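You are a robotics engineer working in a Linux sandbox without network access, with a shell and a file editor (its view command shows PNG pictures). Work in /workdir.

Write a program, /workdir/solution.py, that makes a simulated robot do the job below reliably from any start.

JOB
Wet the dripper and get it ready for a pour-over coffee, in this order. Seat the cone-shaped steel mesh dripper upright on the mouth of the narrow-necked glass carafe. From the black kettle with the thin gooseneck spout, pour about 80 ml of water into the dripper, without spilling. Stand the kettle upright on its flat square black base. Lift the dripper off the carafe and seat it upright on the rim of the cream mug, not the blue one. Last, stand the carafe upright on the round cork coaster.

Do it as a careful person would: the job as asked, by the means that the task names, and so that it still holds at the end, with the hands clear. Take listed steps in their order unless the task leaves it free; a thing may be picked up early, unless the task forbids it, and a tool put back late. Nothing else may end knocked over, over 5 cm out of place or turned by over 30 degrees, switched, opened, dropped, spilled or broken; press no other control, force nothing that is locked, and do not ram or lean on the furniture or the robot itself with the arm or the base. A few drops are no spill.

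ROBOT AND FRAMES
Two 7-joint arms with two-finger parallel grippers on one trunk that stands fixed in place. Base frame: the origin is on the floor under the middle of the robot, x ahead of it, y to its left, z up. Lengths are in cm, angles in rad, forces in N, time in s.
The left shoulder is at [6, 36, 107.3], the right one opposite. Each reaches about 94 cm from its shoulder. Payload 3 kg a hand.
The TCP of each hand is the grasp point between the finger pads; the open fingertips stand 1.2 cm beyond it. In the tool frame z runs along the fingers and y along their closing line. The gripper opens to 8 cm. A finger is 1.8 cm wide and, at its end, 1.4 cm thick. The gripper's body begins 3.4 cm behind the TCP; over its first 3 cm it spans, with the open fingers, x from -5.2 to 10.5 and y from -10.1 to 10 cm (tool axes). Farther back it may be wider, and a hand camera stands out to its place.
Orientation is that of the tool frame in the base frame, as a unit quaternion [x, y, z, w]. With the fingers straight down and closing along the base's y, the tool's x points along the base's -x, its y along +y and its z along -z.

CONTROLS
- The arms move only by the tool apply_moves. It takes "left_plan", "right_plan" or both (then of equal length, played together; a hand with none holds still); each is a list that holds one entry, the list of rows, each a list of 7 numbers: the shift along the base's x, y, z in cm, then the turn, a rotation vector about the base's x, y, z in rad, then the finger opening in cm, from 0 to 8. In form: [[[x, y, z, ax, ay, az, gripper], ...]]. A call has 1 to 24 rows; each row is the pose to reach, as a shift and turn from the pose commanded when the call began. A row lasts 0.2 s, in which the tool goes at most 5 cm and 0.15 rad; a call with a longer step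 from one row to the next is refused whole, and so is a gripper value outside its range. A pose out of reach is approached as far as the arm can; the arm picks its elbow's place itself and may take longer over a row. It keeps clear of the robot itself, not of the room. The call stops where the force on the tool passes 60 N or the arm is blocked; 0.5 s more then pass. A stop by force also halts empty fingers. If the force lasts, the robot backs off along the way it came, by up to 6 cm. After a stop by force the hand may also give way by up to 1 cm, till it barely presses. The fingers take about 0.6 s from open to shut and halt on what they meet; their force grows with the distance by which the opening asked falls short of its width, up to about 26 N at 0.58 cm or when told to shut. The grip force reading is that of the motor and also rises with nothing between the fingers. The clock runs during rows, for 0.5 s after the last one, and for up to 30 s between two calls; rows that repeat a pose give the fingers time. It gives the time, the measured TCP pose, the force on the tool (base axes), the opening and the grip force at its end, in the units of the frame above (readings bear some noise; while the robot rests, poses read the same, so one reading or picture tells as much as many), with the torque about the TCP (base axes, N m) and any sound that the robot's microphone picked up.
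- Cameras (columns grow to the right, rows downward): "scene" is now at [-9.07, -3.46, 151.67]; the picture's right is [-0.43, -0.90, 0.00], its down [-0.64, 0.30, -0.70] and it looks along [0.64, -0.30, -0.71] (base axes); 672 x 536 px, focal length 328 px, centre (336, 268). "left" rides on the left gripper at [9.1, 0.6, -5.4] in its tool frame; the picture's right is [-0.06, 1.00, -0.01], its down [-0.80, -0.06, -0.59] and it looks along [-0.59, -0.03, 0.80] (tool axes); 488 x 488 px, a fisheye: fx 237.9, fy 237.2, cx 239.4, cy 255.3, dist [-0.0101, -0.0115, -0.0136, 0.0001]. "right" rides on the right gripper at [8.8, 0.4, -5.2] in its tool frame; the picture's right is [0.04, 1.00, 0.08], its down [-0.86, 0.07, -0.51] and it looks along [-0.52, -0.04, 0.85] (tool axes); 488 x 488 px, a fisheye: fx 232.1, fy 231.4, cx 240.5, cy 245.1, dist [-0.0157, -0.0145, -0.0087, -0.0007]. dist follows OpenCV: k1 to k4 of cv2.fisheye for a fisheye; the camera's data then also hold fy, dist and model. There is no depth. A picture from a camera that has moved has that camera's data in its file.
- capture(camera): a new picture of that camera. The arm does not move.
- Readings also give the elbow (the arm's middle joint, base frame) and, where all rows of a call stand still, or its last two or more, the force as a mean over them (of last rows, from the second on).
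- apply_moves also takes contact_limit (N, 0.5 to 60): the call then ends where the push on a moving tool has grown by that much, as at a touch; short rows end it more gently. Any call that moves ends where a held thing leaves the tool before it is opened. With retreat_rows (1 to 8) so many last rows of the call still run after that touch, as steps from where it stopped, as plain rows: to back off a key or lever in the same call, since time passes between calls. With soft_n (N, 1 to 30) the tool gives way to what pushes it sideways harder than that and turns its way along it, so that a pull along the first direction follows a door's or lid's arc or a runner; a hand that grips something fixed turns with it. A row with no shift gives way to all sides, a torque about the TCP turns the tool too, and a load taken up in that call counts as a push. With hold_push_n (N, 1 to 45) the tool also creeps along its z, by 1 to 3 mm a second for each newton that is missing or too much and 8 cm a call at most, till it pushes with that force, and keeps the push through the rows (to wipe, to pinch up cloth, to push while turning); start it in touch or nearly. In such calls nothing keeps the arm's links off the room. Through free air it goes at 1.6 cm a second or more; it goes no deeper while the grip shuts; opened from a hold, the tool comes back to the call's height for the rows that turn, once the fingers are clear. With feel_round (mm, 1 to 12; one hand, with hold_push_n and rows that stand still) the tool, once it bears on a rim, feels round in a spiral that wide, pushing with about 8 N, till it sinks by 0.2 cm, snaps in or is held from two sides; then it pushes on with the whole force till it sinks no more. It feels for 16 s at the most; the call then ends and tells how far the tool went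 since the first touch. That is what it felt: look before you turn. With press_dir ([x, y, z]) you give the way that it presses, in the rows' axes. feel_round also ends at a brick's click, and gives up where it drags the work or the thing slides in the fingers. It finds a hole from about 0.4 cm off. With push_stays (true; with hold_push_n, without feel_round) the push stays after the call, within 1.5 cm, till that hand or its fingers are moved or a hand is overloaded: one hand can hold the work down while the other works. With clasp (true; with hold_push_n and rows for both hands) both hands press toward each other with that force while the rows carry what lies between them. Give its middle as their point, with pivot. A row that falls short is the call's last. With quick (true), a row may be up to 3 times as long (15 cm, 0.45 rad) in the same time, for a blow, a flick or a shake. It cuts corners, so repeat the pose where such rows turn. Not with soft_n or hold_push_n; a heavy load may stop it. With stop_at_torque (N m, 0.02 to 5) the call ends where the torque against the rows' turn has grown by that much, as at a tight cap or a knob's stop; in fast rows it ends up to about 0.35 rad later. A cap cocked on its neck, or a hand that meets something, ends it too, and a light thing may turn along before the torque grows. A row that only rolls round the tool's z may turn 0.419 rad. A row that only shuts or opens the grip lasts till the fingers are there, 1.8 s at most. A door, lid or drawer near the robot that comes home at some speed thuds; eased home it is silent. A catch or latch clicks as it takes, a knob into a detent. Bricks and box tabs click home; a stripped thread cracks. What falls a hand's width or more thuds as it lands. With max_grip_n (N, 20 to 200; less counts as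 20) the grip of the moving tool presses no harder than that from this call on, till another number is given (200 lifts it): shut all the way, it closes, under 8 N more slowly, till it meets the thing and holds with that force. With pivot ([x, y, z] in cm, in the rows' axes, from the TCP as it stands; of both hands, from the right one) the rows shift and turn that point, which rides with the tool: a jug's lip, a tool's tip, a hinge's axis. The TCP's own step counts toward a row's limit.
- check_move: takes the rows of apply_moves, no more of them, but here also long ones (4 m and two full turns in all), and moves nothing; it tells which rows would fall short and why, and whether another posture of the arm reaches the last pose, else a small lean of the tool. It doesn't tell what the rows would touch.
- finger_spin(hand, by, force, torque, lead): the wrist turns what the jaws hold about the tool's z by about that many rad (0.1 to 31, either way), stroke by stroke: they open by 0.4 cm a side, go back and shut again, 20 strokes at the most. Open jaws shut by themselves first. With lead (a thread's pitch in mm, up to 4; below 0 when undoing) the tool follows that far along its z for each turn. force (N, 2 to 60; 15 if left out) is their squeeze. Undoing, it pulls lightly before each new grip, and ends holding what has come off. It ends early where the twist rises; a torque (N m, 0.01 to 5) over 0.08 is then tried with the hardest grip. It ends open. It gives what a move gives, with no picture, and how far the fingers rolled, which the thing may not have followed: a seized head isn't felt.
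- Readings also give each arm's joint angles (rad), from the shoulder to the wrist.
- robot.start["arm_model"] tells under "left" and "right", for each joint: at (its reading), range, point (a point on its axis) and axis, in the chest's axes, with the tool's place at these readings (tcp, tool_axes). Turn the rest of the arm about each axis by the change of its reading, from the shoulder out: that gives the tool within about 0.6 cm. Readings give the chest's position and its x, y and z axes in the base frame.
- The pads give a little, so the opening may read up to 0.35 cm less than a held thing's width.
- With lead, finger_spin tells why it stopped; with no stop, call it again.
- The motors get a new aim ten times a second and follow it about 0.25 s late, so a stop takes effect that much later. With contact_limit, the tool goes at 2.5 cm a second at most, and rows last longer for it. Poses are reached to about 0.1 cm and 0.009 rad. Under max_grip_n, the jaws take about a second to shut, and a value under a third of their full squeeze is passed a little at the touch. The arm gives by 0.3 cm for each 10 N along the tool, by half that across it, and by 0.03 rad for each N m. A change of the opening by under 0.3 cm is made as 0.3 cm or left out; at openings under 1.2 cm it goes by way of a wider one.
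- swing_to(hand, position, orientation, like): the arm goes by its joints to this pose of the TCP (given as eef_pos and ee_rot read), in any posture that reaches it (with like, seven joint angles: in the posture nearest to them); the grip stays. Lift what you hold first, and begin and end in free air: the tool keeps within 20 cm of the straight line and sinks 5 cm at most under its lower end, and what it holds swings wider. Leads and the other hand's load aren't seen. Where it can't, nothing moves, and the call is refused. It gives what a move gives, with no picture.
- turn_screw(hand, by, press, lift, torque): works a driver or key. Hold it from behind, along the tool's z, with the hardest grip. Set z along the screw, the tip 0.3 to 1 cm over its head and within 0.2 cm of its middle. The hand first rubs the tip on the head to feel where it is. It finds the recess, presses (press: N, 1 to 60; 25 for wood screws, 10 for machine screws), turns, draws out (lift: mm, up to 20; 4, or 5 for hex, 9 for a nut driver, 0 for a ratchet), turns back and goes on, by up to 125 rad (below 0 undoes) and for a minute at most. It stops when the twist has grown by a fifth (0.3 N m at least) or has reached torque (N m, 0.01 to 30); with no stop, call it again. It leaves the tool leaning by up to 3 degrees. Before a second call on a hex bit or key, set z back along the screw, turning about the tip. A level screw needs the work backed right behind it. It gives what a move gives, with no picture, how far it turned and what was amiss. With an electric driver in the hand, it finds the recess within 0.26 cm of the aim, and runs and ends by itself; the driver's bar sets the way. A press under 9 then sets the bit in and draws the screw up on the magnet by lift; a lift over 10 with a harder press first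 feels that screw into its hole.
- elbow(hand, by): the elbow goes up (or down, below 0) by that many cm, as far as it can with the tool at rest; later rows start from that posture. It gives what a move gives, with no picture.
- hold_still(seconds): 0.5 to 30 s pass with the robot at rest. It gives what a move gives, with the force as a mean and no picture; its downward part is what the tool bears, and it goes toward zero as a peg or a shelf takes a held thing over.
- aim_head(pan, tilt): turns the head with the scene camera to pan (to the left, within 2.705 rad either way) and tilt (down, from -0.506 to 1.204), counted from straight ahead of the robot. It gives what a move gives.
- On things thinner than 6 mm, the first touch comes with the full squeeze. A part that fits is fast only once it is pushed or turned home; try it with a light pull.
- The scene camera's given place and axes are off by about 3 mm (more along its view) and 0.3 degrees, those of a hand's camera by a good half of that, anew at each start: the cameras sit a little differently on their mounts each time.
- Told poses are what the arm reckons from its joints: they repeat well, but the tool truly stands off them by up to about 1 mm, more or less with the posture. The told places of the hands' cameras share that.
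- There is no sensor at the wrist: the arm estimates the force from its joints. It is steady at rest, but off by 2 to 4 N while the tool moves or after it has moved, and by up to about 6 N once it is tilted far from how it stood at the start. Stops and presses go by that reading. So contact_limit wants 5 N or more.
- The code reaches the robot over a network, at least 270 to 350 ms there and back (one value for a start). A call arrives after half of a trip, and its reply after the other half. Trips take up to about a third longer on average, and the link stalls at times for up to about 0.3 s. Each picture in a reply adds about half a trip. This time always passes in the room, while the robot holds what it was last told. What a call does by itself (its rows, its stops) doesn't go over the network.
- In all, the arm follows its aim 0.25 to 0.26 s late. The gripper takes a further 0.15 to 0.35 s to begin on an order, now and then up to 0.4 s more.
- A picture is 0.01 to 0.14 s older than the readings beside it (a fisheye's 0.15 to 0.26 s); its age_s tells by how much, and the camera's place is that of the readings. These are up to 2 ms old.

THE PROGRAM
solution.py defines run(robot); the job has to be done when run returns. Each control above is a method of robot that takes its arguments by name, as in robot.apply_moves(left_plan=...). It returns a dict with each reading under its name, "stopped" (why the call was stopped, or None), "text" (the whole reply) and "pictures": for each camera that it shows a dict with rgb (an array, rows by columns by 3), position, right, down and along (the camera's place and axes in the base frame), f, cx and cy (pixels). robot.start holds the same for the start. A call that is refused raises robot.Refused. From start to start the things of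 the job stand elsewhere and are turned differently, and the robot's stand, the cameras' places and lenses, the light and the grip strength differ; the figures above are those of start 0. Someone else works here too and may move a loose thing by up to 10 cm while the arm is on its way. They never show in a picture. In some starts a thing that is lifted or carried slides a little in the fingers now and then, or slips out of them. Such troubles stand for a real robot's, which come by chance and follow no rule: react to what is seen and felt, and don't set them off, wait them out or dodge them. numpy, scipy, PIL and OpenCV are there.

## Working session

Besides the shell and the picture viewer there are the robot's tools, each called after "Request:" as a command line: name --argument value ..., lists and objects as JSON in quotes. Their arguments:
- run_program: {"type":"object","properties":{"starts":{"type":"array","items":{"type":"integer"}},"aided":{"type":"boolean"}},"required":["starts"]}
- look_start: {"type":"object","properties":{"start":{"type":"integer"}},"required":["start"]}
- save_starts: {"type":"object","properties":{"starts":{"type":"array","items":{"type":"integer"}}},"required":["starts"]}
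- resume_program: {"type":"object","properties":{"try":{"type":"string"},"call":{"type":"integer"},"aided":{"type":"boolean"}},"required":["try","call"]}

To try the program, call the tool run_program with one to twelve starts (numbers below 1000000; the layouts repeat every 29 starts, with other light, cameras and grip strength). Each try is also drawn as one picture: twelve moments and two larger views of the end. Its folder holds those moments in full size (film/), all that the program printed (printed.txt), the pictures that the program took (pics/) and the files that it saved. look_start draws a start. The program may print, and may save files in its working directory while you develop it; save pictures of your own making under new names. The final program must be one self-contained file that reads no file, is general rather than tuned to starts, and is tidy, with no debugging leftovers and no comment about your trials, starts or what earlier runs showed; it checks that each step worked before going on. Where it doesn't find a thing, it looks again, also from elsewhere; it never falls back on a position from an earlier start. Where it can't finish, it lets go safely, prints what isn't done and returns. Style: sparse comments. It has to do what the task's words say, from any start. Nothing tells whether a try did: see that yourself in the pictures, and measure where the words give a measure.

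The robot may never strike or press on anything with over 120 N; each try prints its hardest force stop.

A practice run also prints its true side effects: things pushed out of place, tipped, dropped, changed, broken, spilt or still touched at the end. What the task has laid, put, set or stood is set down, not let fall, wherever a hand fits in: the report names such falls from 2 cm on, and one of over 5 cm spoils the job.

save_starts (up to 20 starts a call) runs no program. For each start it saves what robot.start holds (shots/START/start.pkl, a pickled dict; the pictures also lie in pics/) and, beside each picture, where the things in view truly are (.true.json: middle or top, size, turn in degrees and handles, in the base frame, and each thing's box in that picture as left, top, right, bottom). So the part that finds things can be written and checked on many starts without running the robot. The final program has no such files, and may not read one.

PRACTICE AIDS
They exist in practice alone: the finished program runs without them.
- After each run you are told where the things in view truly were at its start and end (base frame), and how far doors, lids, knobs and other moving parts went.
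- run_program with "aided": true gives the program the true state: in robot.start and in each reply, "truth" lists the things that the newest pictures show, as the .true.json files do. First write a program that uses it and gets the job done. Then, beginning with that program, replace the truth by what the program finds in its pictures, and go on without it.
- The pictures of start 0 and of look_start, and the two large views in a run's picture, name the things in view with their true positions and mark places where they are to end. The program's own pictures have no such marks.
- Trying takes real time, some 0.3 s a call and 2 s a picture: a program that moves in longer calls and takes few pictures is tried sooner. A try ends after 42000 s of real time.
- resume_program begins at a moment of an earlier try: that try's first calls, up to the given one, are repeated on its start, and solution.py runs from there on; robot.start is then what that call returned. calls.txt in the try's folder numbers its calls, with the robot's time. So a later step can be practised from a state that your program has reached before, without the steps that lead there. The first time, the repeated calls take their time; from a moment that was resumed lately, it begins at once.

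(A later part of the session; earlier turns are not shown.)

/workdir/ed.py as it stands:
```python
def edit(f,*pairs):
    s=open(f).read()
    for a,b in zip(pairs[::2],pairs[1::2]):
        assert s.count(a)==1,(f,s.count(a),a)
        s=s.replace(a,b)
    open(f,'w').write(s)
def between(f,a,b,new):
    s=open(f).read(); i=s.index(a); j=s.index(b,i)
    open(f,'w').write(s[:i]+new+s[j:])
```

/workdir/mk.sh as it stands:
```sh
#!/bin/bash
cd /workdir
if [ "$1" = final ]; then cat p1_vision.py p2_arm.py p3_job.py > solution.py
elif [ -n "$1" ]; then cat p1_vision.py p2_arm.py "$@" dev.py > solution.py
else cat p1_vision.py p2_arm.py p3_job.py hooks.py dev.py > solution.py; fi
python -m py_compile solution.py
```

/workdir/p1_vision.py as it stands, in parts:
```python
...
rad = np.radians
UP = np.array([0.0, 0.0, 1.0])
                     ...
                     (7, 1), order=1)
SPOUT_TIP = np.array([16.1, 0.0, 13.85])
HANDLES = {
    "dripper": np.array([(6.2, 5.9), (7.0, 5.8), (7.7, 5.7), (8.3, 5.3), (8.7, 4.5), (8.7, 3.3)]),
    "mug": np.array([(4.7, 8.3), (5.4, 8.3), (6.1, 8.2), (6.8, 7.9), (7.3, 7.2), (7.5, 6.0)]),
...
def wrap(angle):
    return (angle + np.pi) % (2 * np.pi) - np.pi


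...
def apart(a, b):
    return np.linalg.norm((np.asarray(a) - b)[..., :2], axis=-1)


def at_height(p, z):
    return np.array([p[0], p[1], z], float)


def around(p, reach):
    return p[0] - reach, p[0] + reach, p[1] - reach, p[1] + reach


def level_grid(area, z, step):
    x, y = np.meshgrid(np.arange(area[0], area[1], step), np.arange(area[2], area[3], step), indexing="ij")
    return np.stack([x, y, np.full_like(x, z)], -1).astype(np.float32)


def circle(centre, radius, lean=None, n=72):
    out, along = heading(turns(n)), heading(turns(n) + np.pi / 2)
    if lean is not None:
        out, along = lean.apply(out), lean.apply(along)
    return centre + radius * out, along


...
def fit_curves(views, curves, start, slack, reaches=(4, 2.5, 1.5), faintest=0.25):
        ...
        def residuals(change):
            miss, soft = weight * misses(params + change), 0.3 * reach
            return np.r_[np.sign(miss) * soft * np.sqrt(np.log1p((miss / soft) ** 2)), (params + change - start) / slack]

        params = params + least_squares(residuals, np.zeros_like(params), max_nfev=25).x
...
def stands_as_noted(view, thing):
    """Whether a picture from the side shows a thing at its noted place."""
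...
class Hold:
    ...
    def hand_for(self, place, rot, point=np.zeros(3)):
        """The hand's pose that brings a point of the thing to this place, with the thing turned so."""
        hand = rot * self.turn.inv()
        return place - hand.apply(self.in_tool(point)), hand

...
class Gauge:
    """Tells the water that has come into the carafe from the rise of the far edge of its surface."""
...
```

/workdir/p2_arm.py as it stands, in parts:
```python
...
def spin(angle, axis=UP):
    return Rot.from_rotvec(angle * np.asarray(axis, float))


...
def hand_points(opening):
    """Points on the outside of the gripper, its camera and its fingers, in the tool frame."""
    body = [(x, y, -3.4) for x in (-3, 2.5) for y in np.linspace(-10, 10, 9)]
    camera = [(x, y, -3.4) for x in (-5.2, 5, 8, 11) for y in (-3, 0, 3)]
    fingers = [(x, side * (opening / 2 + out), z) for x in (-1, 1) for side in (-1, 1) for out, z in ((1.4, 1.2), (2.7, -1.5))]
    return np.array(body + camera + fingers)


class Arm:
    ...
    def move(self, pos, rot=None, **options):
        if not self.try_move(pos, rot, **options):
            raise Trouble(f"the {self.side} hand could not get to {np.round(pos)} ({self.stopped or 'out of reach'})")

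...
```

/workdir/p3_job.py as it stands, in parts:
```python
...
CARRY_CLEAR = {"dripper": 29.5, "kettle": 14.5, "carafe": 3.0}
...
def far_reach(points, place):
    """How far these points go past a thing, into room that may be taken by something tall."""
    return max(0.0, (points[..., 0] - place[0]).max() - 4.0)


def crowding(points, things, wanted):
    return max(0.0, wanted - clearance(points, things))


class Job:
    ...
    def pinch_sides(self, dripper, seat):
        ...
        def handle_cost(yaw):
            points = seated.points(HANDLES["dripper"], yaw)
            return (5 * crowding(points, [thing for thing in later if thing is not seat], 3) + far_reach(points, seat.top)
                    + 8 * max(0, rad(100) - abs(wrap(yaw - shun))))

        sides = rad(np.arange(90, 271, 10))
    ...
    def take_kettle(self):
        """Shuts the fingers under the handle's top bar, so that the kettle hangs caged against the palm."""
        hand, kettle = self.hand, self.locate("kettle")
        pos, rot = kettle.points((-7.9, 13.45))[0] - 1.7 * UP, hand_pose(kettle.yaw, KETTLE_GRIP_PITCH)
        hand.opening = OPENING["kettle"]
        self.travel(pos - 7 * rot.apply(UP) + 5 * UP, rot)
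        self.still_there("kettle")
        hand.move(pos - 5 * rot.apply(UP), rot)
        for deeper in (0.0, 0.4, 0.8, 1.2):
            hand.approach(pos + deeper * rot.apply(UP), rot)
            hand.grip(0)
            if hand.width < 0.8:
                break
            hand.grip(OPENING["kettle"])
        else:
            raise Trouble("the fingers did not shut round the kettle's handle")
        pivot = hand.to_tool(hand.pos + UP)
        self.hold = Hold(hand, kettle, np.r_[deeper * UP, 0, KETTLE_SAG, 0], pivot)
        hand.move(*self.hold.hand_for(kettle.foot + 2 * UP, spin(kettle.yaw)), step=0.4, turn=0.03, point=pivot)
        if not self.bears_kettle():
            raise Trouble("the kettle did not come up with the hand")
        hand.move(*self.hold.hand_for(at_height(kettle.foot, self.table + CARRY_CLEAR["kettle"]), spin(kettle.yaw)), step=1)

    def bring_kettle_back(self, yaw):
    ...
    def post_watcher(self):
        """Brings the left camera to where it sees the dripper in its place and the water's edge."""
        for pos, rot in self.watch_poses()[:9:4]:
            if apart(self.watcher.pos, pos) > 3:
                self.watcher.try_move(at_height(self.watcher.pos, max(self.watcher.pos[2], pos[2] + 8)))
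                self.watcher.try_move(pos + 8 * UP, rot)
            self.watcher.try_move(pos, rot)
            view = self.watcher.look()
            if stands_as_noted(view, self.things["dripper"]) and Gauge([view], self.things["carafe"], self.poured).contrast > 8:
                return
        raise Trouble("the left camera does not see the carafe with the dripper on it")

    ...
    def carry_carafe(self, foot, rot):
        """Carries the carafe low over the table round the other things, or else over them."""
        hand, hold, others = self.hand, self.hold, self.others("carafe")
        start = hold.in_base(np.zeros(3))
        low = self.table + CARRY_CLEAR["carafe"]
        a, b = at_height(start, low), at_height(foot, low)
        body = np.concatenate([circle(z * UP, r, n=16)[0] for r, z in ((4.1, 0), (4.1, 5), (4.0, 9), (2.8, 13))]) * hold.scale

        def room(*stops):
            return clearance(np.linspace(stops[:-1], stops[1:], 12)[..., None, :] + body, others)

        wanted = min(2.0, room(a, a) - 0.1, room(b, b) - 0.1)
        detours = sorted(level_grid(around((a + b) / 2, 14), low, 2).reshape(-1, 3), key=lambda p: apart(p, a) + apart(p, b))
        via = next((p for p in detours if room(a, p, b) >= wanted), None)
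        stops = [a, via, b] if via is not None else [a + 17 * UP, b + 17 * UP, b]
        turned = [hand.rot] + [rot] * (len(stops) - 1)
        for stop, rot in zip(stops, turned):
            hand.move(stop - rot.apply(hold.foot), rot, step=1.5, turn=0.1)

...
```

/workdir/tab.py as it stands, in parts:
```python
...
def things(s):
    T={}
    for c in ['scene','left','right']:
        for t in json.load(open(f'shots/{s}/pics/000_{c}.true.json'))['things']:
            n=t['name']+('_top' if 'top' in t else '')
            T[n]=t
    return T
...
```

```bash
cd /workdir && python - <<'E'
from ed import *
edit('p1_vision.py',"""            return np.r_[np.sign(miss) * soft * np.sqrt(np.log1p((miss / soft) ** 2)), (params + change - start) / slack]
""","""            damped = np.sign(miss) * soft * np.sqrt(np.log1p((miss / soft) ** 2))
            return np.r_[damped, (params + change - start) / slack]
""")
edit('p2_arm.py',"""    fingers = [(x, side * (opening / 2 + out), z) for x in (-1, 1) for side in (-1, 1) for out, z in ((1.4, 1.2), (2.7, -1.5))]
""","""    fingers = [(x, side * (opening / 2 + out), z)
               for x in (-1, 1) for side in (-1, 1) for out, z in ((1.4, 1.2), (2.7, -1.5))]
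""")
edit('p3_job.py',"""            return (5 * crowding(points, [thing for thing in later if thing is not seat], 3) + far_reach(points, seat.top)
                    + 8 * max(0, rad(100) - abs(wrap(yaw - shun))))
""","""            return (5 * crowding(points, [thing for thing in later if thing is not seat], 3)
                    + far_reach(points, seat.top) + 8 * max(0, rad(100) - abs(wrap(yaw - shun))))
""",
"""        hand.move(*self.hold.hand_for(at_height(kettle.foot, self.table + CARRY_CLEAR["kettle"]), spin(kettle.yaw)), step=1)
""","""        raised = at_height(kettle.foot, self.table + CARRY_CLEAR["kettle"])
        hand.move(*self.hold.hand_for(raised, spin(kettle.yaw)), step=1)
""",
"""            if stands_as_noted(view, self.things["dripper"]) and Gauge([view], self.things["carafe"], self.poured).contrast > 8:
                return
""","""            if (stands_as_noted(view, self.things["dripper"])
                    and Gauge([view], self.things["carafe"], self.poured).contrast > 8):
                return
""",
"""        body = np.concatenate([circle(z * UP, r, n=16)[0] for r, z in ((4.1, 0), (4.1, 5), (4.0, 9), (2.8, 13))]) * hold.scale
""","""        body = np.concatenate([circle(z * UP, r, n=16)[0] for r, z in CARAFE_WALL]) * hold.scale
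""",
"""        detours = sorted(level_grid(around((a + b) / 2, 14), low, 2).reshape(-1, 3), key=lambda p: apart(p, a) + apart(p, b))
""","""        detours = sorted(level_grid(around((a + b) / 2, 14), low, 2).reshape(-1, 3),
                         key=lambda p: apart(p, a) + apart(p, b))
""")
edit('p1_vision.py',"""SPOUT_TIP = np.array([16.1, 0.0, 13.85])
""","""SPOUT_TIP = np.array([16.1, 0.0, 13.85])
CARAFE_WALL = [(4.1, 0), (4.1, 5), (4.0, 9), (2.8, 13)]
""")
E
./mk.sh final; awk 'length>120' solution.py; cp solution.py final_v1.py
```

```text
(no output)
```

Request:
run_program --starts '[200,201,202,203,204,205,206,207,208,209]'

```text
start 200: the program ran to its end; ended at 431 s after 279 calls; force stops 0; side effects: none; picture: runs/022_start200/film.png
truly, at the start (base frame, cm): mesh coffee dripper middle [37.9, 6.2, 77.2], turned 74.0 degrees; carafe mouth top [50.1, -28.5, 90.4], turned -77.0 degrees; gooseneck kettle middle [57.3, -54.3, 80.7], turned -136.0 degrees; kettle base top [79.9, -56.1, 76.2], turned -87.0 degrees; cream mug rim top [46.0, -9.7, 83.0], turned -114.0 degrees; glass carafe middle [50.1, -28.5, 82.1], turned -77.0 degrees; coaster top [37.3, -21.3, 74.3], turned -101.0 degrees; press lever middle [64.4, -6.9, 97.7], turned to -0.0 degrees (shut 0.0, open 110.0); press piston middle [67.5, -0.5, 90.4], slid to -0.0 (shut -0.1, open 8.4); brew cylinder middle [67.3, -0.8, 89.1], turned -115.0 degrees; filter basket middle [66.5, 1.5, 85.1], turned 116.0 degrees; lever espresso press middle [65.6, -4.6, 87.1], turned -116.0 degrees; kettle lid middle [56.3, -55.2, 88.8], turned -136.0 degrees; cut glass bowl middle [66.6, -0.6, 77.6], turned -87.0 degrees; mug middle [44.2, -9.6, 78.4], turned 176.0 degrees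; rubber cup pad middle [67.2, -1.2, 74.6], turned -116.0 degrees
truly, at the end (base frame, cm): mesh coffee dripper middle [46.1, -8.1, 86.5], turned 87.0 degrees; carafe mouth top [37.3, -21.3, 90.9], turned -77.0 degrees; gooseneck kettle middle [81.3, -56.2, 83.2], turned 179.0 degrees; cream mug rim top [46.0, -9.7, 83.0], turned -114.0 degrees; glass carafe middle [37.3, -21.3, 82.7], turned -77.0 degrees; coaster top [37.3, -21.3, 74.3], turned -101.0 degrees
truly, parts that move: press lever turns from 0 (shut) to 110 (open) degrees: -0 at the start, -0 to -0 on the way, -0 at the end; press piston slides from -1 (shut) to 84 (open) mm: -0 at the start, -0 to -0 on the way, -0 at the end; grinder knob turns from 0 (shut) to 60 (open) degrees: 0 at the start, 0 to 0 on the way, 0 at the end; zip slider slides from 0 (shut) to 226 (open) mm: 0 at the start, 0 to 0 on the way, 0 at the end; kettle switch turns from 0 (shut) to 14 (open) degrees: 0 at the start, 0 to 0 on the way, 0 at the end; temperature dial turns from 0 (shut) to 240 (open) degrees: 180 at the start, 180 to 180 on the way, 180 at the end; case lid turns from 0 (shut) to 105 (open) degrees: -0 at the start, -0 to -0 on the way, -0 at the end
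Poured about 84 ml.
Done.

start 201: the program ran to its end; ended at 420 s after 264 calls; force stops 0; side effects: none; picture: runs/022_start201/film.png
truly, at the start (base frame, cm): mesh coffee dripper middle [39.3, 15.3, 78.1], turned 116.0 degrees; carafe mouth top [50.1, -36.2, 91.6], turned -78.0 degrees; gooseneck kettle middle [55.6, -62.1, 81.7], turned -143.0 degrees; kettle base top [77.9, -65.6, 77.1], turned -93.0 degrees; cream mug rim top [52.5, -20.2, 84.1], turned -35.0 degrees; glass carafe middle [50.1, -36.2, 83.1], turned -78.0 degrees; coaster top [37.4, -21.9, 75.2], turned -88.0 degrees; press lever middle [66.8, -13.8, 99.2], turned to -0.0 degrees (shut 0.0, open 110.0); kettle lid middle [54.5, -62.9, 90.1], turned -143.0 degrees; press piston middle [70.5, -7.5, 91.7], slid to -0.0 (shut -0.1, open 8.6); brew cylinder middle [70.3, -7.9, 90.4], turned -120.0 degrees; filter basket middle [69.7, -5.4, 86.2], turned 111.0 degrees; coffee tamper middle [42.2, -53.4, 76.9], turned -93.0 degrees; coffee leveller middle [38.9, -57.9, 76.7], turned -93.0 degrees; mug middle [52.1, -22.0, 79.3], turned -105.0 degrees; cream pot lid middle [60.3, -47.6, 78.4], turned 174.0 degrees
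truly, at the end (base frame, cm): mesh coffee dripper middle [51.9, -19.0, 87.7], turned 116.0 degrees; carafe mouth top [37.4, -21.9, 92.2], turned -78.0 degrees; gooseneck kettle middle [79.3, -65.7, 84.2], turned 174.0 degrees; kettle base top [77.9, -65.6, 77.1], turned -93.0 degrees; cream mug rim top [52.6, -20.2, 84.1], turned -35.0 degrees; glass carafe middle [37.4, -21.9, 83.7], turned -78.0 degrees; press lever middle [66.8, -13.8, 99.2], turned to -0.0 degrees (shut 0.0, open 110.0)
truly, parts that move: press lever turns from 0 (shut) to 110 (open) degrees: -0 at the start, -0 to -0 on the way, -0 at the end; press piston slides from -1 (shut) to 86 (open) mm: -0 at the start, -0 to -0 on the way, -0 at the end; grinder knob turns from 0 (shut) to 60 (open) degrees: 0 at the start, 0 to 0 on the way, 0 at the end; mill crank turns from 0 (shut) to 360 (open) degrees: -0 at the start, -0 to -0 on the way, -0 at the end; zip slider slides from 0 (shut) to 232 (open) mm: -0 at the start, -0 to -0 on the way, -0 at the end; temperature dial turns from 0 (shut) to 240 (open) degrees: 180 at the start, 180 to 180 on the way, 180 at the end; kettle switch turns from 0 (shut) to 14 (open) degrees: 0 at the start, 0 to 0 on the way, 0 at the end; kitchen scale tare button slides from 0 (shut) to 2 (open) mm: -0 at the start, -0 to -0 on the way, -0 at the end
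Poured about 78 ml.
Done.

start 202: the program ran to its end; ended at 426 s after 276 calls; force stops 0; side effects: none; picture: runs/022_start202/film.png
truly, at the start (base frame, cm): mesh coffee dripper middle [43.0, 9.4, 76.0], turned 147.0 degrees; carafe mouth top [51.1, -39.9, 89.1], turned -87.0 degrees; gooseneck kettle middle [58.1, -65.2, 79.4], turned -134.0 degrees; kettle base top [80.4, -68.8, 74.9], turned -91.0 degrees; cream mug rim top [54.3, -27.4, 81.7], turned -19.0 degrees; glass carafe middle [51.1, -39.9, 80.8], turned -87.0 degrees; coaster top [40.5, -31.2, 73.1], turned -78.0 degrees; kettle lid middle [57.2, -66.2, 87.6], turned -134.0 degrees; coffee tamper middle [45.3, -57.8, 75.0], turned -91.0 degrees; coffee leveller middle [42.2, -62.1, 74.7], turned -91.0 degrees; long spoon middle [44.1, -50.3, 73.1], turned -51.0 degrees; tamping mat middle [43.7, -56.2, 72.6], turned -102.0 degrees; coaster middle [40.5, -31.2, 72.8], turned -78.0 degrees; cream pot lid middle [61.0, -42.2, 76.2], turned -77.0 degrees; mug middle [54.3, -29.3, 77.1], turned -89.0 degrees; press lever middle [68.3, -18.6, 96.5], turned to -0.0 degrees (shut 0.0, open 110.0)
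truly, at the end (base frame, cm): mesh coffee dripper middle [53.5, -26.2, 85.2], turned 121.0 degrees; carafe mouth top [40.4, -31.2, 89.7], turned -117.0 degrees; gooseneck kettle middle [81.8, -68.9, 81.9], turned 172.0 degrees; kettle base top [80.4, -68.8, 74.9], turned -91.0 degrees; cream mug rim top [54.3, -27.4, 81.7], turned -19.0 degrees; glass carafe middle [40.4, -31.2, 81.4], turned -117.0 degrees; coaster top [40.5, -31.2, 73.1], turned -78.0 degrees; press lever middle [68.3, -18.6, 96.5], turned to -0.0 degrees (shut 0.0, open 110.0)
truly, parts that move: press lever turns from 0 (shut) to 110 (open) degrees: -0 at the start, -0 to -0 on the way, -0 at the end; press piston slides from -1 (shut) to 84 (open) mm: -0 at the start, -0 to -0 on the way, -0 at the end; mill crank turns from 0 (shut) to 360 (open) degrees: -0 at the start, -0 to -0 on the way, -0 at the end; kitchen scale tare button slides from 0 (shut) to 2 (open) mm: -0 at the start, -0 to -0 on the way, -0 at the end; zip slider slides from 0 (shut) to 226 (open) mm: 0 at the start, 0 to 0 on the way, 0 at the end; temperature dial turns from 0 (shut) to 240 (open) degrees: 180 at the start, 180 to 180 on the way, 180 at the end; kettle switch turns from 0 (shut) to 14 (open) degrees: 0 at the start, 0 to 0 on the way, 0 at the end; grinder knob turns from 0 (shut) to 60 (open) degrees: 0 at the start, 0 to 0 on the way, 0 at the end
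Poured about 78 ml.
Done.

start 203: the program ran to its end; ended at 424 s after 260 calls; force stops 0; side effects: none; picture: runs/022_start203/film.png
truly, at the start (base frame, cm): mesh coffee dripper middle [47.4, 3.0, 81.1], turned -109.0 degrees; carafe mouth top [57.2, -35.2, 95.0], turned -81.0 degrees; gooseneck kettle middle [64.9, -61.0, 84.8], turned -139.0 degrees; kettle base top [87.9, -62.9, 80.0], turned -88.0 degrees; cream mug rim top [53.7, -21.4, 87.2], turned 1.0 degrees; glass carafe middle [57.2, -35.2, 86.2], turned -81.0 degrees; coaster top [43.2, -25.3, 78.1], turned -94.0 degrees; press lever middle [72.6, -9.2, 102.8], turned to -0.0 degrees (shut 0.0, open 110.0); kettle lid middle [63.8, -61.9, 93.4], turned -139.0 degrees; mug middle [54.4, -23.2, 82.3], turned -69.0 degrees; coaster middle [43.2, -25.3, 77.8], turned -94.0 degrees
truly, at the end (base frame, cm): mesh coffee dripper middle [52.5, -20.2, 90.9], turned 131.0 degrees; carafe mouth top [43.1, -25.3, 95.6], turned -112.0 degrees; gooseneck kettle middle [89.2, -63.1, 87.4], turned 176.0 degrees; kettle base top [87.9, -62.9, 80.0], turned -88.0 degrees; cream mug rim top [53.7, -21.4, 87.2], turned 1.0 degrees; glass carafe middle [43.1, -25.3, 86.9], turned -112.0 degrees; coaster top [43.2, -25.3, 78.1], turned -94.0 degrees; coffee tamper middle [50.0, -53.5, 80.1], turned -88.0 degrees; mug middle [54.4, -23.2, 82.3], turned -69.0 degrees; long spoon middle [48.4, -46.0, 78.1], turned -48.0 degrees; tamping mat middle [48.4, -52.0, 77.6], turned -98.0 degrees; coffee leveller middle [47.3, -58.1, 79.6], turned -88.0 degrees; coaster middle [43.2, -25.3, 77.8], turned -94.0 degrees
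truly, parts that move: press lever turns from 0 (shut) to 110 (open) degrees: -0 at the start, -0 to -0 on the way, -0 at the end; press piston slides from -1 (shut) to 89 (open) mm: -0 at the start, -0 to -0 on the way, -0 at the end; zip slider slides from 0 (shut) to 239 (open) mm: 0 at the start, 0 to 0 on the way, 0 at the end; temperature dial turns from 0 (shut) to 240 (open) degrees: 180 at the start, 180 to 180 on the way, 180 at the end; case lid turns from 0 (shut) to 105 (open) degrees: -0 at the start, -0 to -0 on the way, -0 at the end; grinder knob turns from 0 (shut) to 60 (open) degrees: 0 at the start, 0 to 0 on the way, 0 at the end; kettle switch turns from 0 (shut) to 14 (open) degrees: 0 at the start, 0 to 0 on the way, 0 at the end
Poured about 82 ml.
Done.

start 204: the program ran to its end; ended at 432 s after 275 calls; force stops 0; side effects: none; picture: runs/022_start204/film.png
truly, at the start (base frame, cm): mesh coffee dripper middle [48.8, 8.6, 78.0], turned 88.0 degrees; carafe mouth top [59.8, -27.5, 91.2], turned -95.0 degrees; gooseneck kettle middle [67.9, -53.0, 81.5], turned -138.0 degrees; kettle base top [90.3, -52.9, 76.9], turned -85.0 degrees; cream mug rim top [56.4, -14.6, 83.8], turned -16.0 degrees; glass carafe middle [59.8, -27.5, 82.9], turned -95.0 degrees; coaster top [46.3, -17.9, 75.0], turned -102.0 degrees; press lever middle [73.8, -1.0, 98.7], turned to -0.0 degrees (shut 0.0, open 110.0); press piston middle [77.0, 5.4, 91.3], slid to -0.0 (shut -0.1, open 8.5); brew cylinder middle [76.8, 5.0, 90.0], turned -117.0 degrees; filter basket middle [76.1, 7.5, 85.9], turned 115.0 degrees; mug middle [56.5, -16.5, 79.1], turned -86.0 degrees; kettle lid middle [66.9, -53.9, 89.7], turned -138.0 degrees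; lever espresso press middle [75.0, 1.3, 87.9], turned -117.0 degrees; cut glass bowl middle [74.7, 2.8, 78.4], turned -85.0 degrees; coaster middle [46.3, -17.9, 74.7], turned -102.0 degrees
truly, at the end (base frame, cm): mesh coffee dripper middle [56.3, -13.1, 87.3], turned 90.0 degrees; carafe mouth top [46.2, -18.0, 91.8], turned -125.0 degrees; gooseneck kettle middle [92.1, -52.7, 83.9], turned -176.0 degrees; kettle base top [90.3, -52.9, 76.9], turned -85.0 degrees; cream mug rim top [56.3, -14.7, 83.8], turned -16.0 degrees; glass carafe middle [46.2, -18.0, 83.4], turned -125.0 degrees; coaster top [46.3, -17.9, 75.0], turned -102.0 degrees
truly, parts that move: press lever turns from 0 (shut) to 110 (open) degrees: -0 at the start, -0 to -0 on the way, -0 at the end; press piston slides from -1 (shut) to 85 (open) mm: -0 at the start, -0 to -0 on the way, -0 at the end; grinder knob turns from 0 (shut) to 60 (open) degrees: 0 at the start, 0 to 0 on the way, 0 at the end; temperature dial turns from 0 (shut) to 240 (open) degrees: 180 at the start, 180 to 180 on the way, 180 at the end; kettle switch turns from 0 (shut) to 14 (open) degrees: 0 at the start, 0 to 0 on the way, 0 at the end; zip slider slides from 0 (shut) to 228 (open) mm: 0 at the start, 0 to 0 on the way, 0 at the end
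Poured about 82 ml.
Done.

start 205: the program ran to its end; ended at 423 s after 262 calls; force stops 0; side effects: none; picture: runs/022_start205/film.png
truly, at the start (base frame, cm): mesh coffee dripper middle [36.4, 18.1, 76.2], turned -117.0 degrees; carafe mouth top [51.7, -27.1, 89.3], turned -91.0 degrees; gooseneck kettle middle [60.9, -52.0, 79.7], turned -140.0 degrees; kettle base top [83.0, -51.6, 75.2], turned -85.0 degrees; cream mug rim top [51.8, -12.9, 82.0], turned -8.0 degrees; glass carafe middle [51.7, -27.1, 81.1], turned -91.0 degrees; coaster top [38.1, -7.9, 73.3], turned -25.0 degrees; press lever middle [65.6, -3.1, 96.7], turned to -0.0 degrees (shut 0.0, open 110.0); press piston middle [68.4, 3.5, 89.4], slid to -0.0 (shut -0.1, open 8.4); brew cylinder middle [68.3, 3.1, 88.1], turned -113.0 degrees; filter basket middle [67.4, 5.5, 84.1], turned 119.0 degrees; lever espresso press middle [66.7, -0.7, 86.1], turned -113.0 degrees; kettle lid middle [59.9, -52.9, 87.8], turned -140.0 degrees; cut glass bowl middle [67.5, 3.3, 76.5], turned -85.0 degrees; rubber cup pad middle [68.1, 2.8, 73.6], turned -113.0 degrees; coffee leveller middle [44.4, -49.0, 74.9], turned -85.0 degrees
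truly, at the end (base frame, cm): mesh coffee dripper middle [51.4, -11.5, 85.5], turned 107.0 degrees; carafe mouth top [37.9, -8.0, 89.9], turned -121.0 degrees; gooseneck kettle middle [84.4, -51.5, 82.1], turned -176.0 degrees; cream mug rim top [51.8, -12.9, 82.0], turned -8.0 degrees; glass carafe middle [37.9, -8.0, 81.6], turned -121.0 degrees; coaster top [38.1, -8.0, 73.3], turned -25.0 degrees
truly, parts that move: press lever turns from 0 (shut) to 110 (open) degrees: -0 at the start, -0 to -0 on the way, -0 at the end; press piston slides from -1 (shut) to 84 (open) mm: -0 at the start, -0 to -0 on the way, -0 at the end; grinder knob turns from 0 (shut) to 60 (open) degrees: 0 at the start, 0 to 0 on the way, 0 at the end; zip slider slides from 0 (shut) to 226 (open) mm: 0 at the start, 0 to 0 on the way, 0 at the end; temperature dial turns from 0 (shut) to 240 (open) degrees: 180 at the start, 180 to 180 on the way, 180 at the end; kitchen scale tare button slides from 0 (shut) to 2 (open) mm: -0 at the start, -0 to -0 on the way, -0 at the end; kettle switch turns from 0 (shut) to 14 (open) degrees: 0 at the start, 0 to 0 on the way, 0 at the end; case lid turns from 0 (shut) to 105 (open) degrees: -0 at the start, -0 to -0 on the way, -0 at the end
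Poured about 76 ml.
Done.

start 206: the program ran to its end; ended at 411 s after 264 calls; force stops 0; side effects: none; picture: runs/022_start206/film.png
truly, at the start (base frame, cm): mesh coffee dripper middle [37.5, 11.8, 80.1], turned 9.0 degrees; carafe mouth top [46.2, -30.2, 93.8], turned -96.0 degrees; gooseneck kettle middle [57.1, -55.5, 83.8], turned -136.0 degrees; kettle base top [79.8, -55.3, 79.1], turned -84.0 degrees; cream mug rim top [46.0, -14.0, 86.2], turned -25.0 degrees; glass carafe middle [46.2, -30.2, 85.2], turned -96.0 degrees; coaster top [34.8, -19.9, 77.1], turned -82.0 degrees; press lever middle [60.6, -5.1, 101.5], turned to -0.0 degrees (shut 0.0, open 110.0); kettle lid middle [56.0, -56.5, 92.2], turned -136.0 degrees; press piston middle [63.3, 1.8, 93.9], slid to -0.0 (shut -0.1, open 8.7); mug middle [45.8, -15.9, 81.3], turned -95.0 degrees; brew cylinder middle [63.2, 1.4, 92.6], turned -112.0 degrees; filter basket middle [62.2, 3.8, 88.3], turned 120.0 degrees; coaster middle [34.8, -19.9, 76.8], turned -82.0 degrees; coffee leveller middle [39.4, -53.5, 78.6], turned -84.0 degrees; lever espresso press middle [61.6, -2.6, 90.4], turned -112.0 degrees
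truly, at the end (base frame, cm): mesh coffee dripper middle [46.1, -12.4, 89.8], turned 90.0 degrees; carafe mouth top [34.6, -19.9, 94.4], turned -116.0 degrees; gooseneck kettle middle [81.1, -55.5, 86.3], turned 180.0 degrees; cream mug rim top [46.0, -14.0, 86.2], turned -25.0 degrees; glass carafe middle [34.6, -19.9, 85.8], turned -116.0 degrees; coaster top [34.8, -19.9, 77.1], turned -82.0 degrees; coffee tamper middle [41.8, -47.9, 79.2], turned -84.0 degrees; long spoon middle [41.2, -38.0, 77.2], turned -55.0 degrees; cream pot lid middle [57.0, -30.0, 80.4], turned -69.0 degrees; coffee leveller middle [39.4, -53.5, 78.6], turned -84.0 degrees; press lever middle [60.6, -5.1, 101.5], turned to -0.0 degrees (shut 0.0, open 110.0); tamping mat middle [40.2, -47.2, 76.6], turned -94.0 degrees
truly, parts that move: press lever turns from 0 (shut) to 110 (open) degrees: -0 at the start, -0 to -0 on the way, -0 at the end; press piston slides from -1 (shut) to 87 (open) mm: -0 at the start, -0 to -0 on the way, -0 at the end; grinder knob turns from 0 (shut) to 60 (open) degrees: 0 at the start, 0 to 0 on the way, 0 at the end; mill crank turns from 0 (shut) to 360 (open) degrees: -0 at the start, -0 to -0 on the way, -0 at the end; zip slider slides from 0 (shut) to 236 (open) mm: 0 at the start, 0 to 0 on the way, 0 at the end; kettle switch turns from 0 (shut) to 14 (open) degrees: 0 at the start, 0 to 0 on the way, 0 at the end; temperature dial turns from 0 (shut) to 240 (open) degrees: 180 at the start, 180 to 180 on the way, 180 at the end; kitchen scale tare button slides from 0 (shut) to 2 (open) mm: -0 at the start, -0 to -0 on the way, -0 at the end
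Poured about 77 ml.
Done.

start 207: the program ran to its end; ended at 424 s after 273 calls; force stops 0; side effects: none; picture: runs/022_start207/film.png
truly, at the start (base frame, cm): mesh coffee dripper middle [39.5, -3.5, 77.8], turned 27.0 degrees; carafe mouth top [45.3, -42.4, 91.3], turned -97.0 degrees; gooseneck kettle middle [47.6, -70.8, 81.4], turned -149.0 degrees; kettle base top [70.4, -75.1, 76.8], turned -97.0 degrees; cream mug rim top [45.0, -31.2, 83.7], turned -44.0 degrees; glass carafe middle [45.3, -42.4, 82.8], turned -97.0 degrees; coaster top [32.9, -30.6, 74.8], turned -91.0 degrees; mug middle [44.3, -32.9, 79.0], turned -114.0 degrees; press lever middle [62.8, -22.7, 98.9], turned to -0.0 degrees (shut 0.0, open 110.0); coaster middle [32.9, -30.6, 74.5], turned -91.0 degrees; coffee tamper middle [35.6, -60.7, 76.9], turned -97.0 degrees; kettle lid middle [46.4, -71.6, 89.7], turned -149.0 degrees; long spoon middle [35.1, -52.7, 74.9], turned -57.0 degrees; tamping mat middle [34.2, -58.8, 74.4], turned -107.0 degrees; coffee leveller middle [32.0, -64.8, 76.5], turned -97.0 degrees; cream pot lid middle [54.2, -52.8, 78.1], turned -126.0 degrees
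truly, at the end (base frame, cm): mesh coffee dripper middle [45.3, -29.6, 87.3], turned 82.0 degrees; carafe mouth top [33.1, -30.7, 91.9], turned -107.0 degrees; gooseneck kettle middle [72.2, -75.7, 83.9], turned 164.0 degrees; cream mug rim top [45.0, -31.2, 83.7], turned -44.0 degrees; glass carafe middle [33.1, -30.7, 83.4], turned -107.0 degrees; coaster top [32.9, -30.6, 74.8], turned -91.0 degrees; press lever middle [62.8, -22.7, 98.9], turned to -0.0 degrees (shut 0.0, open 110.0); mug middle [44.3, -32.9, 79.0], turned -114.0 degrees; press piston middle [67.0, -16.7, 91.4], slid to -0.0 (shut -0.1, open 8.6)
truly, parts that move: press lever turns from 0 (shut) to 110 (open) degrees: -0 at the start, -0 to -0 on the way, -0 at the end; press piston slides from -1 (shut) to 86 (open) mm: -0 at the start, -0 to -0 on the way, -0 at the end; mill crank turns from 0 (shut) to 360 (open) degrees: -0 at the start, -0 to -0 on the way, -0 at the end; kitchen scale tare button slides from 0 (shut) to 2 (open) mm: -0 at the start, -0 to -0 on the way, -0 at the end; case lid turns from 0 (shut) to 105 (open) degrees: -0 at the start, -0 to -0 on the way, -0 at the end; zip slider slides from 0 (shut) to 232 (open) mm: 0 at the start, 0 to 0 on the way, 0 at the end; kettle switch turns from 0 (shut) to 14 (open) degrees: 0 at the start, 0 to 0 on the way, 0 at the end; temperature dial turns from 0 (shut) to 240 (open) degrees: 180 at the start, 180 to 180 on the way, 180 at the end
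Poured about 77 ml.
Done.

start 208: the program ran to its end; ended at 436 s after 282 calls; force stops 0; side effects: none; picture: runs/022_start208/film.png
truly, at the start (base frame, cm): mesh coffee dripper middle [40.5, 6.4, 76.3], turned -136.0 degrees; carafe mouth top [52.2, -35.5, 89.5], turned -80.0 degrees; gooseneck kettle middle [61.7, -59.8, 79.9], turned -130.0 degrees; kettle base top [83.7, -62.1, 75.3], turned -86.0 degrees; cream mug rim top [53.0, -21.9, 82.2], turned -18.0 degrees; glass carafe middle [52.2, -35.5, 81.2], turned -80.0 degrees; coaster top [38.9, -29.1, 73.4], turned 99.0 degrees; press lever middle [67.0, -13.0, 96.9], turned to -0.0 degrees (shut 0.0, open 110.0); press piston middle [69.8, -6.5, 89.6], slid to -0.0 (shut -0.1, open 8.4); kettle lid middle [60.8, -60.9, 88.0], turned -130.0 degrees; brew cylinder middle [69.7, -6.8, 88.3], turned -114.0 degrees; coffee leveller middle [44.9, -58.8, 75.0], turned -86.0 degrees; filter basket middle [68.8, -4.5, 84.2], turned 118.0 degrees; coffee tamper middle [47.3, -53.8, 75.4], turned -86.0 degrees; mug middle [53.1, -23.8, 77.5], turned -88.0 degrees; tamping mat middle [45.9, -52.8, 73.0], turned -96.0 degrees
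truly, at the end (base frame, cm): mesh coffee dripper middle [52.0, -20.9, 85.7], turned 134.0 degrees; carafe mouth top [38.8, -29.2, 90.1], turned -91.0 degrees; gooseneck kettle middle [85.2, -62.5, 82.3], turned 175.0 degrees; cream mug rim top [53.0, -21.9, 82.2], turned -18.0 degrees; glass carafe middle [38.8, -29.2, 81.8], turned -91.0 degrees; coaster top [38.9, -29.1, 73.4], turned 99.0 degrees; press lever middle [67.0, -13.0, 96.9], turned to -0.0 degrees (shut 0.0, open 110.0)
truly, parts that move: press lever turns from 0 (shut) to 110 (open) degrees: -0 at the start, -0 to -0 on the way, -0 at the end; press piston slides from -1 (shut) to 84 (open) mm: -0 at the start, -0 to -0 on the way, -0 at the end; mill crank turns from 0 (shut) to 360 (open) degrees: -0 at the start, -0 to -0 on the way, -0 at the end; zip slider slides from 0 (shut) to 227 (open) mm: 0 at the start, 0 to 0 on the way, 0 at the end; temperature dial turns from 0 (shut) to 240 (open) degrees: 180 at the start, 180 to 180 on the way, 180 at the end; grinder knob turns from 0 (shut) to 60 (open) degrees: 0 at the start, 0 to 0 on the way, 0 at the end; kitchen scale tare button slides from 0 (shut) to 2 (open) mm: -0 at the start, -0 to -0 on the way, -0 at the end; kettle switch turns from 0 (shut) to 14 (open) degrees: 0 at the start, 0 to 0 on the way, 0 at the end
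Trying to seat the dripper on the carafe: the dripper is no longer where it was.
Poured about 76 ml.
Done.

start 209: the program ran to its end; ended at 403 s after 262 calls; force stops 0; side effects: none; picture: runs/022_start209/film.png
truly, at the start (base frame, cm): mesh coffee dripper middle [44.7, -6.4, 78.7], turned 3.0 degrees; carafe mouth top [53.7, -35.3, 92.2], turned -86.0 degrees; gooseneck kettle middle [59.9, -61.7, 82.3], turned -143.0 degrees; kettle base top [82.5, -64.4, 77.7], turned -92.0 degrees; cream mug rim top [53.0, -19.8, 84.6], turned -7.0 degrees; glass carafe middle [53.7, -35.3, 83.7], turned -86.0 degrees; coaster top [42.6, -27.1, 75.7], turned -25.0 degrees; press lever middle [70.4, -12.8, 99.8], turned to -0.0 degrees (shut 0.0, open 110.0); press piston middle [74.0, -6.5, 92.3], slid to -0.0 (shut -0.1, open 8.6); brew cylinder middle [73.8, -6.8, 90.9], turned -119.0 degrees; filter basket middle [73.1, -4.4, 86.8], turned 112.0 degrees; lever espresso press middle [71.7, -10.6, 88.8], turned -120.0 degrees; coffee tamper middle [46.5, -52.4, 77.7], turned -92.0 degrees; coffee leveller middle [43.4, -57.3, 77.3], turned -92.0 degrees; tamping mat middle [45.0, -51.2, 75.3], turned -102.0 degrees; cut glass bowl middle [70.7, -9.8, 79.0], turned -67.0 degrees
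truly, at the end (base frame, cm): mesh coffee dripper middle [53.8, -18.4, 88.2], turned 65.0 degrees; carafe mouth top [42.4, -27.0, 92.8], turned -94.0 degrees; gooseneck kettle middle [83.7, -64.6, 84.8], turned 174.0 degrees; kettle base top [82.5, -64.4, 77.7], turned -92.0 degrees; cream mug rim top [53.0, -19.8, 84.6], turned -7.0 degrees; glass carafe middle [42.4, -27.0, 84.3], turned -94.0 degrees; coaster top [42.6, -27.1, 75.7], turned -25.0 degrees; press lever middle [70.4, -12.8, 99.8], turned to -0.0 degrees (shut 0.0, open 110.0); coffee tamper middle [46.5, -52.4, 77.7], turned -92.0 degrees
truly, parts that move: press lever turns from 0 (shut) to 110 (open) degrees: -0 at the start, -0 to -0 on the way, -0 at the end; press piston slides from -1 (shut) to 86 (open) mm: -0 at the start, -0 to -0 on the way, -0 at the end; zip slider slides from 0 (shut) to 232 (open) mm: 0 at the start, 0 to 0 on the way, 0 at the end; temperature dial turns from 0 (shut) to 240 (open) degrees: 180 at the start, 180 to 180 on the way, 180 at the end; grinder knob turns from 0 (shut) to 60 (open) degrees: 0 at the start, 0 to 0 on the way, 0 at the end; kettle switch turns from 0 (shut) to 14 (open) degrees: 0 at the start, 0 to 0 on the way, 0 at the end; case lid turns from 0 (shut) to 105 (open) degrees: -0 at the start, -0 to -0 on the way, -0 at the end
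Poured about 74 ml.
Done.
```

```bash
cd /workdir; ls runs/022_start204 runs/022_start204/film; ls runs/022_start204/pics | wc -l; sed -n 175,215p runs/022_start204/calls.txt | cut -c1-220
```

```text
runs/022_start204:
calls.txt
film
film.png
pics
printed.txt
solution.py

runs/022_start204/film:
00_0s.png
01_23s.png
02_53s.png
03_87s.png
04_105s.png
05_133s.png
06_158s.png
07_198s.png
08_232s.png
09_296s.png
10_347s.png
11_432s.png
250
175 251.5 s capture
176 254.7 s hold_still
177 255.0 s capture
178 258.2 s hold_still
179 258.6 s capture
180 260.8 s apply_moves
181 263.1 s apply_moves
182 265.3 s apply_moves
183 270.1 s apply_moves
184 271.2 s apply_moves
185 277.1 s apply_moves
186 277.5 s capture
187 282.7 s apply_moves
188 283.1 s capture
189 286.6 s apply_moves
190 288.1 s apply_moves
191 290.1 s apply_moves
192 291.3 s apply_moves
193 295.6 s apply_moves
194 298.6 s apply_moves
195 300.7 s apply_moves
196 302.3 s apply_moves
197 303.8 s apply_moves
198 304.2 s capture
199 306.0 s apply_moves
200 306.3 s capture
201 307.9 s apply_moves
202 310.2 s apply_moves
203 310.5 s capture
204 312.5 s apply_moves
205 312.8 s capture
206 317.5 s apply_moves
207 318.7 s apply_moves
208 319.1 s capture
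209 322.5 s apply_moves
210 324.5 s apply_moves
211 326.4 s apply_moves
212 326.7 s capture
213 329.8 s apply_moves
214 332.6 s apply_moves
215 333.0 s capture
```

View /workdir/runs/022_start207/film.png

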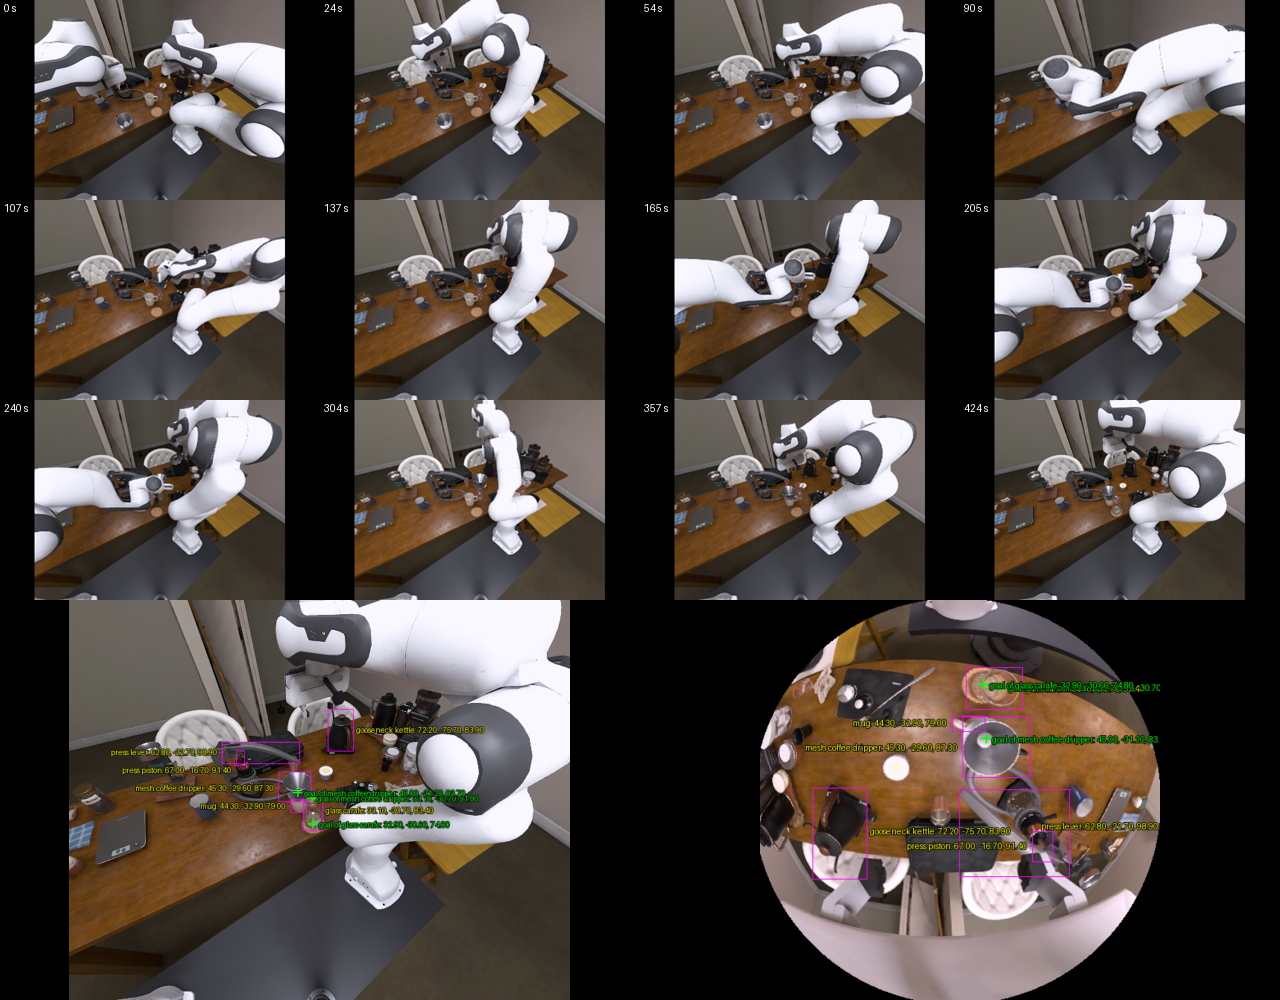

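```bash
cd /workdir && ./mk.sh
```

```text
(no output)
```

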